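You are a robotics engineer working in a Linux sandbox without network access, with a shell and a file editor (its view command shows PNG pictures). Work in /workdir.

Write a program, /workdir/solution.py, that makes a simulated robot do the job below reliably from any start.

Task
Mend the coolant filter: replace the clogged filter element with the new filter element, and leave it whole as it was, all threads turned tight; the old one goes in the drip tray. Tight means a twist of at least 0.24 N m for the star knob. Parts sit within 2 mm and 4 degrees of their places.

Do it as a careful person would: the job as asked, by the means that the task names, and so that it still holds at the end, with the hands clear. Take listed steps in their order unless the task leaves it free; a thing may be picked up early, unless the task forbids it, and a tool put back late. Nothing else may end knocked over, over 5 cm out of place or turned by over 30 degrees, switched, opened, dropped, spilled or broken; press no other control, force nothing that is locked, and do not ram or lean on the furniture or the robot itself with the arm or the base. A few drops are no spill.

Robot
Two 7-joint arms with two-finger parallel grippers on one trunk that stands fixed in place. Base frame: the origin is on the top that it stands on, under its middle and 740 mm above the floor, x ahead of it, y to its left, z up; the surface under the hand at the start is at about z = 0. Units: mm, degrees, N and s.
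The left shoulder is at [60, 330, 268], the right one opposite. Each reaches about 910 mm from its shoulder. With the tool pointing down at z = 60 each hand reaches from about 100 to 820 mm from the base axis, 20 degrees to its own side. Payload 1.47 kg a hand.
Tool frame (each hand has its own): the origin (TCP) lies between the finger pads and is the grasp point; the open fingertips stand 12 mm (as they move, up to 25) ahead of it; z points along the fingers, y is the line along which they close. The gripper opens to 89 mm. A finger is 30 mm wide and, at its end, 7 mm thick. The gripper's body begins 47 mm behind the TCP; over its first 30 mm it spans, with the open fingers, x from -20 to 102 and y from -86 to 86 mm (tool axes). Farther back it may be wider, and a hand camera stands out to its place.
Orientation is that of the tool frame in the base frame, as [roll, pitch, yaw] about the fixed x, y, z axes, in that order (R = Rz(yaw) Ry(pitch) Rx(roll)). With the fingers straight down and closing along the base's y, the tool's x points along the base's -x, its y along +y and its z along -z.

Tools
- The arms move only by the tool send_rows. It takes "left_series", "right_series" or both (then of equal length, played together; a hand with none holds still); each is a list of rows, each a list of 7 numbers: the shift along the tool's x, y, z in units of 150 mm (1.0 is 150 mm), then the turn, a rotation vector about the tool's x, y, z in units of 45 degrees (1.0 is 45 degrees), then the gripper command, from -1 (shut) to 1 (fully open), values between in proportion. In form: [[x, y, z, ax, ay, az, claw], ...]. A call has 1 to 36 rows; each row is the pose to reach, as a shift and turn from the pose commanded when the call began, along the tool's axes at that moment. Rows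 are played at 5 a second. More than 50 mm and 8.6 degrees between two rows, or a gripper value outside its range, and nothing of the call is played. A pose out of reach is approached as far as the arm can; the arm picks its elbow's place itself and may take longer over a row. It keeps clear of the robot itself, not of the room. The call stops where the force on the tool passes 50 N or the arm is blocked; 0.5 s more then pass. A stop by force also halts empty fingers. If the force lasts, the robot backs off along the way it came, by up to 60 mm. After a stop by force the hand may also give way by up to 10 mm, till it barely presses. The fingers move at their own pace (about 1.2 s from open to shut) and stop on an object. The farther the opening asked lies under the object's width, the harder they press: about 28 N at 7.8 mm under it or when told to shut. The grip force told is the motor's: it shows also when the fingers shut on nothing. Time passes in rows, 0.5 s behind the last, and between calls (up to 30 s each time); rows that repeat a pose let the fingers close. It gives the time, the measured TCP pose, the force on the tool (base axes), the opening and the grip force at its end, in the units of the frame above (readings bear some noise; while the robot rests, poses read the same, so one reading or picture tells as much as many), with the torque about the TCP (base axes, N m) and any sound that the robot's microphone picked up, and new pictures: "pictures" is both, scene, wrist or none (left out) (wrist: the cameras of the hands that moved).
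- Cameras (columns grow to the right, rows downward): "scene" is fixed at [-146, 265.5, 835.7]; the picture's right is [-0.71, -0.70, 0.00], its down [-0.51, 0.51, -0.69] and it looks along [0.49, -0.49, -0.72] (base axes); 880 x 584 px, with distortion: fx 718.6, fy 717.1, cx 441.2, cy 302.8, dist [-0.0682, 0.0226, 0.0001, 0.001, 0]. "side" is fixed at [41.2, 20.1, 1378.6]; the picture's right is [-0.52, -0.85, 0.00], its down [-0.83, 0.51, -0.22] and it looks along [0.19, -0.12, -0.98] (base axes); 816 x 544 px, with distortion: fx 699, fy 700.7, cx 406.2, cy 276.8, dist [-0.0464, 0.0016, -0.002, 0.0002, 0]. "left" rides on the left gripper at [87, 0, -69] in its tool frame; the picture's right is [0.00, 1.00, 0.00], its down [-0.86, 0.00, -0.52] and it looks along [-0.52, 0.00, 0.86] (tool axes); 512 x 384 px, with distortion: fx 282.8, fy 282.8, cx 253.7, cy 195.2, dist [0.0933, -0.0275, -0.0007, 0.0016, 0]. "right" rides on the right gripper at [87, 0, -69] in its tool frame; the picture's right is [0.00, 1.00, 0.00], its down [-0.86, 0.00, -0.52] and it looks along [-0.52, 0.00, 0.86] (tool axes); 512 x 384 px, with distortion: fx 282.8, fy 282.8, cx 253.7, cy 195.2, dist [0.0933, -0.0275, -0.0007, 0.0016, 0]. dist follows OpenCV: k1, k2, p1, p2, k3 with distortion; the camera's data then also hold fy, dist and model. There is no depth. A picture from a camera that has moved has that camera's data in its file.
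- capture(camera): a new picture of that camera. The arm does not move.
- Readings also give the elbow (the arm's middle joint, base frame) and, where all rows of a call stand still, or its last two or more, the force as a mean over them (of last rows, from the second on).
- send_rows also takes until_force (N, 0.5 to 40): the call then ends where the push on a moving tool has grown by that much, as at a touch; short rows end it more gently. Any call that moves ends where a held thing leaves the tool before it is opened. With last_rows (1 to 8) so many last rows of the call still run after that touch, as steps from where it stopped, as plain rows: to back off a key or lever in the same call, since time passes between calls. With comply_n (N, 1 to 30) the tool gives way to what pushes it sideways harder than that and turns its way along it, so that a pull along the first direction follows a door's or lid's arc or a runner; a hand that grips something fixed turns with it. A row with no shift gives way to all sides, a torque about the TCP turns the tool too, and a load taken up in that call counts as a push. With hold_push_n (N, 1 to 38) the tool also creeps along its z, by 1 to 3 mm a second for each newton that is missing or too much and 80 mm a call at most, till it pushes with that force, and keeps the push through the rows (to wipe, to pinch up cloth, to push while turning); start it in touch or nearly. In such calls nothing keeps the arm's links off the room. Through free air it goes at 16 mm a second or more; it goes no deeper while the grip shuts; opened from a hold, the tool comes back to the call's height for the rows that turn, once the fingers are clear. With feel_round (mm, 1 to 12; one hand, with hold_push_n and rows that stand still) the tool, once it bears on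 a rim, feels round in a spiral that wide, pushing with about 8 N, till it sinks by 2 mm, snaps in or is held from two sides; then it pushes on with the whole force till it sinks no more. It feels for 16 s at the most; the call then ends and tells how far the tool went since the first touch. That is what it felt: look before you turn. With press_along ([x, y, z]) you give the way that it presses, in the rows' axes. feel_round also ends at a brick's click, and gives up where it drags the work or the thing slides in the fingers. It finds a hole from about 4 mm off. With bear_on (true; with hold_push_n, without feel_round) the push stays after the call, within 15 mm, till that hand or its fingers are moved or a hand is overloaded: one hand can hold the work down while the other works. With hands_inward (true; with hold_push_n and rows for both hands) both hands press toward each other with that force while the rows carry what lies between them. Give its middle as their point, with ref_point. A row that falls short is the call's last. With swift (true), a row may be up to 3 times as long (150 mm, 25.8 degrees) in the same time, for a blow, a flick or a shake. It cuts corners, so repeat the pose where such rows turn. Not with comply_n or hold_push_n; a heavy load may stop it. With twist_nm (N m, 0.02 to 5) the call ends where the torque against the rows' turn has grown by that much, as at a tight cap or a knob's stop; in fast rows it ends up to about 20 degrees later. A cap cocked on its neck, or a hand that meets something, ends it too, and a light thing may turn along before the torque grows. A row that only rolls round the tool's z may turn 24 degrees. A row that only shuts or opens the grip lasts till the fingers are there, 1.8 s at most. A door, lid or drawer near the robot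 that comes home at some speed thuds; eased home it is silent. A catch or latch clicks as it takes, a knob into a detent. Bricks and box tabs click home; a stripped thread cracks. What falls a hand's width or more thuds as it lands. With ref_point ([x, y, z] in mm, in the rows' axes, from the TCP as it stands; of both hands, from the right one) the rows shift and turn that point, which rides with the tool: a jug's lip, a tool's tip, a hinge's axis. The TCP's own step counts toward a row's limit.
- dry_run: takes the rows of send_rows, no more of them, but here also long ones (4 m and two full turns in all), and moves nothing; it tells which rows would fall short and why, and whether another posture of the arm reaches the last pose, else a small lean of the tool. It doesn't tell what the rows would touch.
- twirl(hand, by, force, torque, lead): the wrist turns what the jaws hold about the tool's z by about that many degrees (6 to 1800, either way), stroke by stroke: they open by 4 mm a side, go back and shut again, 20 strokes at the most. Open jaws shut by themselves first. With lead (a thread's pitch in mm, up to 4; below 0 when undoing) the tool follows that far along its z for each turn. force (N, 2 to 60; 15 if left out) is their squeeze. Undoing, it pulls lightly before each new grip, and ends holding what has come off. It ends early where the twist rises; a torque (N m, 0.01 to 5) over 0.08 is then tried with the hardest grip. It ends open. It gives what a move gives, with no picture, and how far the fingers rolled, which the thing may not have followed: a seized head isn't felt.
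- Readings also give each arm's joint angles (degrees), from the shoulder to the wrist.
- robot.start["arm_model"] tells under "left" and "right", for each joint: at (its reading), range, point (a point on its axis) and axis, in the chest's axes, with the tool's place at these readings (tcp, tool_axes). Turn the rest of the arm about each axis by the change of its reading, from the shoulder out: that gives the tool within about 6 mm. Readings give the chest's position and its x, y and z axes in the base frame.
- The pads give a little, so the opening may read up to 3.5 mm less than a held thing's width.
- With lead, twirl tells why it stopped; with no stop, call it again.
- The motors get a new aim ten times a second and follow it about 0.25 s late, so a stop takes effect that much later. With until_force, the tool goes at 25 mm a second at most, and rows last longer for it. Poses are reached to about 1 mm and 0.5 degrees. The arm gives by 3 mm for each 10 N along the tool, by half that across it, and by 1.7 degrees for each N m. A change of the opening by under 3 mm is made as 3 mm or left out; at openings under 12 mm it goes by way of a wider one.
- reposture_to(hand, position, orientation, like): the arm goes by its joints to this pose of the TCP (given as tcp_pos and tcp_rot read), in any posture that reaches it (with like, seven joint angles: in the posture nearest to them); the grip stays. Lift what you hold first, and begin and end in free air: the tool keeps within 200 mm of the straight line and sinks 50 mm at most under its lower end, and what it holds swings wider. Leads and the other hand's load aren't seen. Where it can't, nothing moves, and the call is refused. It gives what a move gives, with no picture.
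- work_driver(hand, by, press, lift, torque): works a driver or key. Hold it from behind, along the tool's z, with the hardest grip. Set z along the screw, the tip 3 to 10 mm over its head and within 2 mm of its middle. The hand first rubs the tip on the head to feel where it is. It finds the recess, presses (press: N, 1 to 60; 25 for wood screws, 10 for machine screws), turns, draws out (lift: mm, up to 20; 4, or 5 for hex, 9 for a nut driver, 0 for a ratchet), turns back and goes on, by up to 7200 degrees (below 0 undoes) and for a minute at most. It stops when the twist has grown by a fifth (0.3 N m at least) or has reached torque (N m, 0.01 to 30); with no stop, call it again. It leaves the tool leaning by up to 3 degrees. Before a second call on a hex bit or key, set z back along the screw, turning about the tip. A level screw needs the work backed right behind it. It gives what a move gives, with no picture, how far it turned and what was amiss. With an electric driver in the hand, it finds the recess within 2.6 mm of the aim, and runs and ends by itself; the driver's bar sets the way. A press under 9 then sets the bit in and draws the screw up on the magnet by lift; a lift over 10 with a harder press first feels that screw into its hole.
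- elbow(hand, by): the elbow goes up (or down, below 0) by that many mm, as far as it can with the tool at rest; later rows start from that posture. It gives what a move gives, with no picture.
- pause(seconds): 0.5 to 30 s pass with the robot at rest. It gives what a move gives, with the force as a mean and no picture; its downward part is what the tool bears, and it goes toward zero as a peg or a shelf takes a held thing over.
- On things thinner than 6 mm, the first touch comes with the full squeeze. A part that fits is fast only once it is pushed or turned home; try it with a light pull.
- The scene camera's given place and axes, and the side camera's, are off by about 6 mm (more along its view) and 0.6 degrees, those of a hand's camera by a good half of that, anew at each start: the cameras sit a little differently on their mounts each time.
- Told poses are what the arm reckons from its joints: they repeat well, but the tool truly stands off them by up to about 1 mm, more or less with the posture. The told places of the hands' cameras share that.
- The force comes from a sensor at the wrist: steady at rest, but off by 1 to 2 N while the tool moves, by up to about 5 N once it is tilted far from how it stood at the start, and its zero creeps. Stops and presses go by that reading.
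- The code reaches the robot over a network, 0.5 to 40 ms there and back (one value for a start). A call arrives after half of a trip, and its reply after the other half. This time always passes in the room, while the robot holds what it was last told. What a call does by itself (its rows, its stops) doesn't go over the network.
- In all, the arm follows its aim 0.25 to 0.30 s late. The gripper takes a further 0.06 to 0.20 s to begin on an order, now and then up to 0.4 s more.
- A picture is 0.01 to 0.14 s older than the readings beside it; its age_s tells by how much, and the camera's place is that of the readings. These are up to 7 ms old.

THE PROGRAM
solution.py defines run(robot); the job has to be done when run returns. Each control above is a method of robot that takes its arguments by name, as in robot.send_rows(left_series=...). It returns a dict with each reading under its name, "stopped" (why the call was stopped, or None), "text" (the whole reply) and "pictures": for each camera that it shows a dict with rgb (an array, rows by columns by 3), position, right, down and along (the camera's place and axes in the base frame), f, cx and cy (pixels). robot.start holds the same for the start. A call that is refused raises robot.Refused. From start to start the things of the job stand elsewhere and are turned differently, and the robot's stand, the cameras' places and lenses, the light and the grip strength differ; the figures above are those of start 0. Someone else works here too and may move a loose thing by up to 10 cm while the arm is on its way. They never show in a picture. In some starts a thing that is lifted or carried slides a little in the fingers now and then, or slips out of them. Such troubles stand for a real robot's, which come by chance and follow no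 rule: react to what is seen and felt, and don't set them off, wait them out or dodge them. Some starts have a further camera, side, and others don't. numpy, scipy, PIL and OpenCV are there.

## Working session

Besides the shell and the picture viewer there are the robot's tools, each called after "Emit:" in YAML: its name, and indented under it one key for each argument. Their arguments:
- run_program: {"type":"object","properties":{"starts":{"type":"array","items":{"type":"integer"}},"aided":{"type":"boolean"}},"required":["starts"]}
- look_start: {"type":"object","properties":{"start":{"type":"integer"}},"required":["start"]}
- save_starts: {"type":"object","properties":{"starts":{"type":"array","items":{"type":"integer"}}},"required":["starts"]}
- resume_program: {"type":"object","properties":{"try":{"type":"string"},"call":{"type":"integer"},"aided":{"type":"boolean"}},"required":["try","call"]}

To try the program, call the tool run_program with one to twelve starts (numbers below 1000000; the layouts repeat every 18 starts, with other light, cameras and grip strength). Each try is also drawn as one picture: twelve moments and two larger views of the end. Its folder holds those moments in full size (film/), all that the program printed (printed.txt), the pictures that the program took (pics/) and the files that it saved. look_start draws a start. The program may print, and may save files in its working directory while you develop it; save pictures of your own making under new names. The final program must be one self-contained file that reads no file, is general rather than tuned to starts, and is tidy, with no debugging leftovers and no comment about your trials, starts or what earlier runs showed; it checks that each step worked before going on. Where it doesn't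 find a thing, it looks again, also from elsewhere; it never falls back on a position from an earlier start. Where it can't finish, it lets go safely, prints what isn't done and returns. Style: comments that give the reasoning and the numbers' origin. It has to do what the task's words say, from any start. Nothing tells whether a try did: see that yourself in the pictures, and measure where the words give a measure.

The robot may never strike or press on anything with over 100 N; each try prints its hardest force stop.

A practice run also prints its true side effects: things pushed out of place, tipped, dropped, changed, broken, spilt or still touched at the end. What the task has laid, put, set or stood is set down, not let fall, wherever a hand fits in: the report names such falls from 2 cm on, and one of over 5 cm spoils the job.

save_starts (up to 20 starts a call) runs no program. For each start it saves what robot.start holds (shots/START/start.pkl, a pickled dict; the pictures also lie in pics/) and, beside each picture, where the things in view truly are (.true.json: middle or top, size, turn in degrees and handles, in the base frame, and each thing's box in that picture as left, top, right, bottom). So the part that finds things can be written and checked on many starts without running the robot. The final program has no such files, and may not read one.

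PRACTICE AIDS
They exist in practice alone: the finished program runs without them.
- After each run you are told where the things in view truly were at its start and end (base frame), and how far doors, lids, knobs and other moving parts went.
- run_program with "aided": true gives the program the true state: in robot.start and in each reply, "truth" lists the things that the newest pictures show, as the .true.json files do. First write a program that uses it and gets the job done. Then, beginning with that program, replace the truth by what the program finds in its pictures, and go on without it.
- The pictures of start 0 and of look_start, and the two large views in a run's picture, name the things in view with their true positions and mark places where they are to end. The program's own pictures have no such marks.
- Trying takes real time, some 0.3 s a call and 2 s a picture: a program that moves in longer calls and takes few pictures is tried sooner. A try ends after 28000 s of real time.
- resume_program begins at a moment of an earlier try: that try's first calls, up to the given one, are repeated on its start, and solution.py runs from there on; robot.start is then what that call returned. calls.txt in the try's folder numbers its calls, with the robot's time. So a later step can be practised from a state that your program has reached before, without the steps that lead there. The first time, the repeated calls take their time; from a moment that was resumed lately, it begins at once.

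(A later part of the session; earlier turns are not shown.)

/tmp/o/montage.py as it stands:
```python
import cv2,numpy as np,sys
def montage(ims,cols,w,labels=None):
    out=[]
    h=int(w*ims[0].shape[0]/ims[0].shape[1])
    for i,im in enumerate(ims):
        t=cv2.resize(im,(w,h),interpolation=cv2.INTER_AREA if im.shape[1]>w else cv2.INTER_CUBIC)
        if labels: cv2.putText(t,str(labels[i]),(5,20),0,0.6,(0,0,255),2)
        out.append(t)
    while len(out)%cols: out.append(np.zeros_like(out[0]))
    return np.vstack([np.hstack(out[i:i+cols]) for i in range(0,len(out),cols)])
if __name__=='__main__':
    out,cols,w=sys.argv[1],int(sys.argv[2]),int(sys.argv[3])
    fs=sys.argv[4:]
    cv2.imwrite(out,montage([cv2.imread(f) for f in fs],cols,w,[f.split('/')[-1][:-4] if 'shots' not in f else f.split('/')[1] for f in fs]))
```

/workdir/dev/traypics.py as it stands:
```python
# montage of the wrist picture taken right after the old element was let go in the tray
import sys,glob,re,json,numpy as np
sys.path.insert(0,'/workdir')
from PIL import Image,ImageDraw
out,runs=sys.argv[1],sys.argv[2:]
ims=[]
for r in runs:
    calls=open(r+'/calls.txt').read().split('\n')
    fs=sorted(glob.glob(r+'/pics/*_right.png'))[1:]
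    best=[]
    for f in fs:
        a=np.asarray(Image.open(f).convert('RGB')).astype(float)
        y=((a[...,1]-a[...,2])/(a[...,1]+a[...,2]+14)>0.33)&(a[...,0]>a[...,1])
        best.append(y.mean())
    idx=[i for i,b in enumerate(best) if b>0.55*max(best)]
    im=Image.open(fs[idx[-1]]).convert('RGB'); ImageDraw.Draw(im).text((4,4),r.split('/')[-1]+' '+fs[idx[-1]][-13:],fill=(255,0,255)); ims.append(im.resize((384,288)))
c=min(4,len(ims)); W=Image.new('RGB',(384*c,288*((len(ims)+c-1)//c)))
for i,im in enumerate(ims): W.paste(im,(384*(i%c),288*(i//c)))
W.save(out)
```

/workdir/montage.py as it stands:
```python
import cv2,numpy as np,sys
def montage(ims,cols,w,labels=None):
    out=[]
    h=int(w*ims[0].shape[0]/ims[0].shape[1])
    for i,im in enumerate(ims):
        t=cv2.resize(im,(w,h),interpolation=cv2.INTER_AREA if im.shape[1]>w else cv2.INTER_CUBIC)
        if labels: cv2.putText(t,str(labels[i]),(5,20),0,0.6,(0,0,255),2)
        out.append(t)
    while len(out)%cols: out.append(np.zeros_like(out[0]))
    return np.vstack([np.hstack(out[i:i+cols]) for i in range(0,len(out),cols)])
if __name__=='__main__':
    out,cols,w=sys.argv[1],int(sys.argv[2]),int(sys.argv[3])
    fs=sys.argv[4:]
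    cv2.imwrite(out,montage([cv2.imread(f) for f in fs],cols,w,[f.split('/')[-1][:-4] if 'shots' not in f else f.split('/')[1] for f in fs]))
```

Emit:
run_program:
  starts: [3612,3631,3650,3669,3688,3707]

```text
start 3612: the program ran to its end; ended at 990 s after 570 calls; force stops 0; side effects: none; picture: runs/076_start3612/film.png
truly, at the start (base frame, mm): new filter element middle [236.0, -122.0, 28.0], turned -60.0 degrees; filter housing middle [230.0, 40.0, 71.0], turned -90.0 degrees; sealing collar middle [230.0, 40.0, 116.0], turned -90.0 degrees; star knob middle [230.0, 40.0, 132.0], turned -90.0 degrees; tray top [549.0, -333.0, 4.0], turned -119.0 degrees; leaflet middle [483.0, 60.0, 133.0], turned -85.0 degrees; drip tray middle [549.0, -333.0, 15.0], turned -119.0 degrees
truly, at the end (base frame, mm): new filter element middle [230.0, 40.0, 64.0], turned -20.0 degrees; filter housing middle [230.0, 40.0, 71.0], turned -110.0 degrees; sealing collar middle [230.0, 40.0, 117.0], turned -132.0 degrees; star knob middle [230.0, 40.0, 132.0], turned 14.0 degrees; clogged filter element middle [548.0, -338.0, 32.0], turned 150.0 degrees; tray top [549.0, -333.0, 4.0], turned -119.0 degrees; leaflet middle [483.0, 60.0, 133.0], turned -85.0 degrees
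Finding the things
Taking the star knob off
Taking the sealing collar off
Taking the filter housing off
Taking the pressure plate off
Putting the clogged element in the tray
Fitting the new element
Fitting the pressure plate
  Trying again, because the pressure plate does not stand as it did.
Fitting the filter housing
Fitting the sealing collar
Screwing the star knob tight
  Trying again, because things keep being moved.
Done: the new element is in, the knob is tight and the clogged element is in the tray.

start 3631: the program ran to its end; ended at 1002 s after 577 calls; force stops 0; side effects: none; picture: runs/076_start3631/film.png
truly, at the start (base frame, mm): new filter element middle [222.0, 52.0, 28.0], turned 164.0 degrees; filter housing middle [130.0, 140.0, 71.0], turned -90.0 degrees; sealing collar middle [130.0, 140.0, 116.0], turned -90.0 degrees; star knob middle [130.0, 140.0, 132.0], turned -90.0 degrees; tray top [170.0, -114.0, 4.0], turned 116.0 degrees; leaflet middle [502.0, 93.0, 133.0], turned -88.0 degrees
truly, at the end (base frame, mm): new filter element middle [130.0, 140.0, 64.0], turned -175.0 degrees; filter housing middle [130.0, 140.0, 71.0], turned -90.0 degrees; star knob middle [130.0, 140.0, 132.0], turned -37.0 degrees; clogged filter element middle [170.0, -121.0, 32.0], turned -150.0 degrees; tray top [170.0, -114.0, 4.0], turned 116.0 degrees; drip tray middle [170.0, -114.0, 15.0], turned 116.0 degrees; leaflet middle [502.0, 93.0, 133.0], turned -88.0 degrees
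Finding the things
Taking the star knob off
Taking the sealing collar off
Taking the filter housing off
Taking the pressure plate off
Putting the clogged element in the tray
Fitting the new element
Fitting the pressure plate
Fitting the filter housing
Fitting the sealing collar
Screwing the star knob tight
Done: the new element is in, the knob is tight and the clogged element is in the tray.

start 3650: the program ran to its end; ended at 1307 s after 825 calls; force stops 0; side effects: none; picture: runs/076_start3650/film.png
truly, at the start (base frame, mm): new filter element middle [132.0, -69.0, 28.0], turned 150.0 degrees; filter housing middle [80.0, 190.0, 71.0], turned -90.0 degrees; sealing collar middle [80.0, 190.0, 116.0], turned -90.0 degrees; star knob middle [80.0, 190.0, 132.0], turned -90.0 degrees; tray top [270.0, -286.0, 4.0], turned -69.0 degrees; drip tray middle [270.0, -286.0, 15.0], turned -69.0 degrees; leaflet middle [314.0, 316.0, 133.0], turned -87.0 degrees
truly, at the end (base frame, mm): new filter element middle [80.0, 190.0, 64.0], turned 70.0 degrees; filter housing middle [80.0, 190.0, 71.0], turned -152.0 degrees; sealing collar middle [80.0, 189.0, 117.0], turned -52.0 degrees; star knob middle [80.0, 190.0, 132.0], turned -61.0 degrees; clogged filter element middle [272.0, -286.0, 32.0], turned -70.0 degrees; tray top [270.0, -286.0, 4.0], turned -69.0 degrees; leaflet middle [314.0, 316.0, 133.0], turned -87.0 degrees
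Finding the things
Taking the star knob off
Taking the sealing collar off
Taking the filter housing off
Taking the pressure plate off
Putting the clogged element in the tray
Fitting the new element
Fitting the pressure plate
  Trying again, because the pressure plate does not stand as it did.
Fitting the filter housing
Fitting the sealing collar
Screwing the star knob tight
Done: the new element is in, the knob is tight and the clogged element is in the tray.

start 3669: the program ran to its end; ended at 1000 s after 593 calls; force stops 0; side effects: none; picture: runs/076_start3669/film.png
truly, at the start (base frame, mm): new filter element middle [200.0, -134.0, 28.0], turned -22.0 degrees; filter housing middle [180.0, -10.0, 71.0], turned -90.0 degrees; star knob middle [180.0, -10.0, 132.0], turned -90.0 degrees; tray top [472.0, -241.0, 4.0], turned -136.0 degrees; leaflet middle [491.0, 124.0, 133.0], turned -86.0 degrees; drip tray middle [472.0, -241.0, 15.0], turned -136.0 degrees
truly, at the end (base frame, mm): new filter element middle [180.0, -10.0, 64.0], turned -22.0 degrees; filter housing middle [180.0, -10.0, 71.0], turned -111.0 degrees; star knob middle [180.0, -10.0, 132.0], turned -48.0 degrees; clogged filter element middle [485.0, -242.0, 32.0], turned -170.0 degrees; tray top [472.0, -241.0, 4.0], turned -136.0 degrees; leaflet middle [491.0, 124.0, 133.0], turned -86.0 degrees; drip tray middle [472.0, -241.0, 15.0], turned -136.0 degrees
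Finding the things
Taking the star knob off
Taking the sealing collar off
Taking the filter housing off
  Trying again, because the filter housing may not stand as it should.
Taking the pressure plate off
  Trying again, because the pressure plate may not stand as it should.
Putting the clogged element in the tray
Fitting the new element
Fitting the pressure plate
Fitting the filter housing
Fitting the sealing collar
Screwing the star knob tight
Done: the new element is in, the knob is tight and the clogged element is in the tray.

start 3688: the program ran to its end; ended at 947 s after 554 calls; force stops 0; side effects: none; picture: runs/076_start3688/film.png
truly, at the start (base frame, mm): new filter element middle [210.0, -85.0, 28.0], turned -175.0 degrees; filter housing middle [180.0, 40.0, 71.0], turned -90.0 degrees; sealing collar middle [180.0, 40.0, 116.0], turned -90.0 degrees; star knob middle [180.0, 40.0, 132.0], turned -90.0 degrees; tray top [396.0, -367.0, 4.0], turned -67.0 degrees; leaflet middle [482.0, 87.0, 133.0], turned -86.0 degrees; drip tray middle [396.0, -367.0, 15.0], turned -67.0 degrees
truly, at the end (base frame, mm): new filter element middle [180.0, 40.0, 64.0], turned -155.0 degrees; filter housing middle [180.0, 40.0, 71.0], turned -90.0 degrees; sealing collar middle [180.0, 40.0, 117.0], turned -111.0 degrees; star knob middle [180.0, 40.0, 132.0], turned -31.0 degrees; clogged filter element middle [393.0, -371.0, 32.0], turned -171.0 degrees; tray top [396.0, -367.0, 4.0], turned -67.0 degrees; leaflet middle [482.0, 87.0, 133.0], turned -86.0 degrees
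Finding the things
Taking the star knob off
Taking the sealing collar off
Taking the filter housing off
Taking the pressure plate off
Putting the clogged element in the tray
Fitting the new element
Fitting the pressure plate
Fitting the filter housing
  Trying again, because the filter housing does not stand as it did.
Fitting the sealing collar
Screwing the star knob tight
  Trying again, because things keep being moved.
Done: the new element is in, the knob is tight and the clogged element is in the tray.

start 3707: the program ran to its end; ended at 942 s after 538 calls; force stops 0; side effects: none; picture: runs/076_start3707/film.png
truly, at the start (base frame, mm): new filter element middle [230.0, -129.0, 28.0], turned 137.0 degrees; filter housing middle [276.0, -233.0, 71.0], turned -45.0 degrees; sealing collar middle [276.0, -233.0, 116.0], turned -45.0 degrees; star knob middle [276.0, -233.0, 132.0], turned -45.0 degrees; tray top [735.0, -401.0, 4.0], turned -47.0 degrees; leaflet middle [412.0, -35.0, 133.0], turned -41.0 degrees
truly, at the end (base frame, mm): new filter element middle [276.0, -233.0, 64.0], turned 76.0 degrees; filter housing middle [276.0, -233.0, 71.0], turned -55.0 degrees; sealing collar middle [276.0, -233.0, 117.0], turned -64.0 degrees; star knob middle [276.0, -233.0, 132.0], turned 34.0 degrees; tray top [735.0, -401.0, 4.0], turned -47.0 degrees; leaflet middle [412.0, -35.0, 133.0], turned -41.0 degrees
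Finding the things
Taking the star knob off
Taking the sealing collar off
Taking the filter housing off
Taking the pressure plate off
Putting the clogged element in the tray
Fitting the new element
Fitting the pressure plate
Fitting the filter housing
Fitting the sealing collar
Screwing the star knob tight
Done: the new element is in, the knob is tight and the clogged element is in the tray.
```

```bash
cd /workdir; python3 dev/traypics.py v/t.png runs/076_start3707; for s in 3631 3669; do ls runs/076_start$s/pics/*_right.png | tail -5 | tr '\n' ' '; done; python3 montage.py v/m.png 3 480 v/t.png $(ls runs/076_start3631/pics/*_right.png | tail -4 | head -1) $(ls runs/076_start3669/pics/*_right.png | tail -4 | head -1) $(ls runs/076_start3707/film/* | tail -1) $(ls runs/076_start3631/film/* | tail -1) $(ls runs/076_start3669/film/* | tail -1); echo; cat runs/075_*/printed.txt runs/076_*/printed.txt | grep "Trying again" | sed 's/.*because //' | sort | uniq -c; grep -l "Trying again" runs/075_*/printed.txt runs/076_*/printed.txt | wc -l
```

```text
runs/076_start3631/pics/406_right.png runs/076_start3631/pics/433_right.png runs/076_start3631/pics/438_right.png runs/076_start3631/pics/440_right.png runs/076_start3631/pics/632_right.png runs/076_start3669/pics/447_right.png runs/076_start3669/pics/474_right.png runs/076_start3669/pics/479_right.png runs/076_start3669/pics/481_right.png runs/076_start3669/pics/647_right.png 
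      1 the filter housing does not stand as it did.
      1 the filter housing may not stand as it should.
      1 the new element does not stand as it did.
      3 the pressure plate does not stand as it did.
      2 the pressure plate may not stand as it should.
      1 the right arm would meet the robot.
      1 the sealing collar slipped out.
      1 the star knob may not stand as it should.
      3 things keep being moved.
8
```

View /workdir/v/m.png

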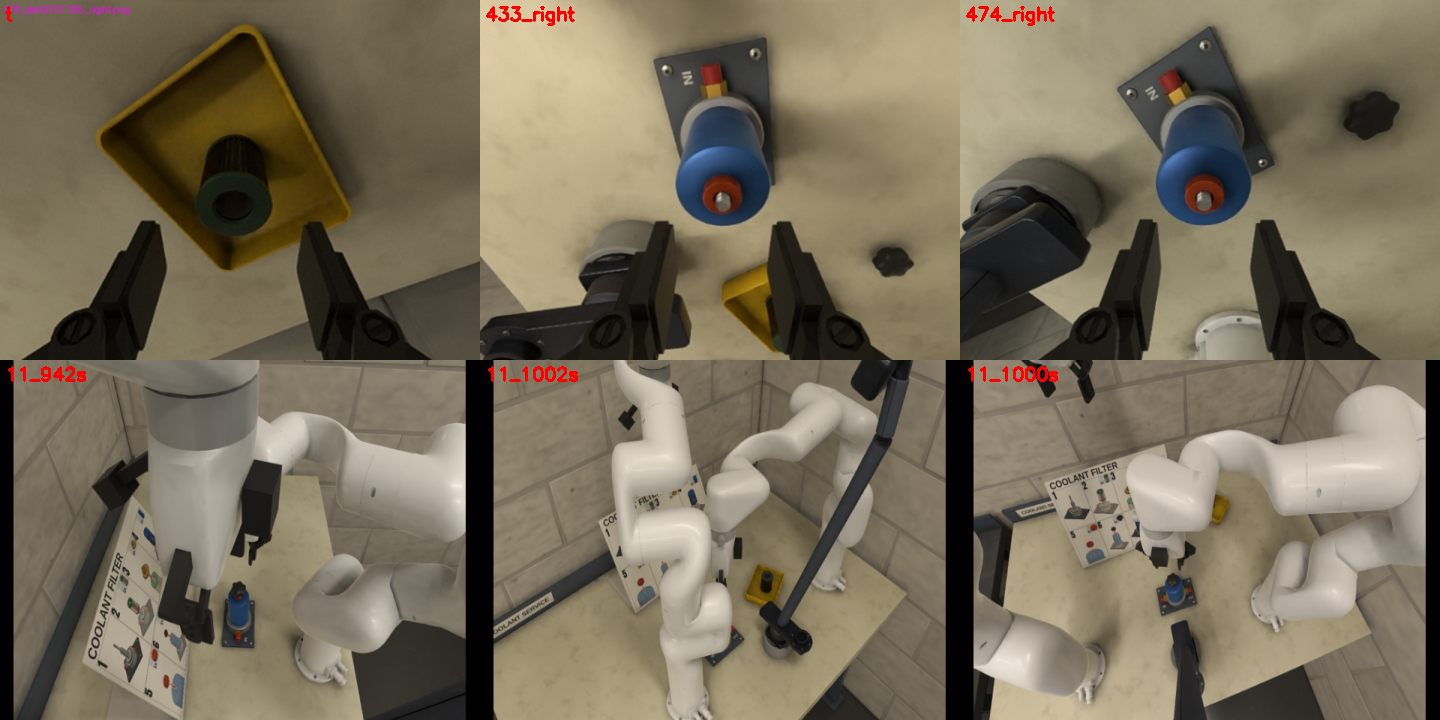

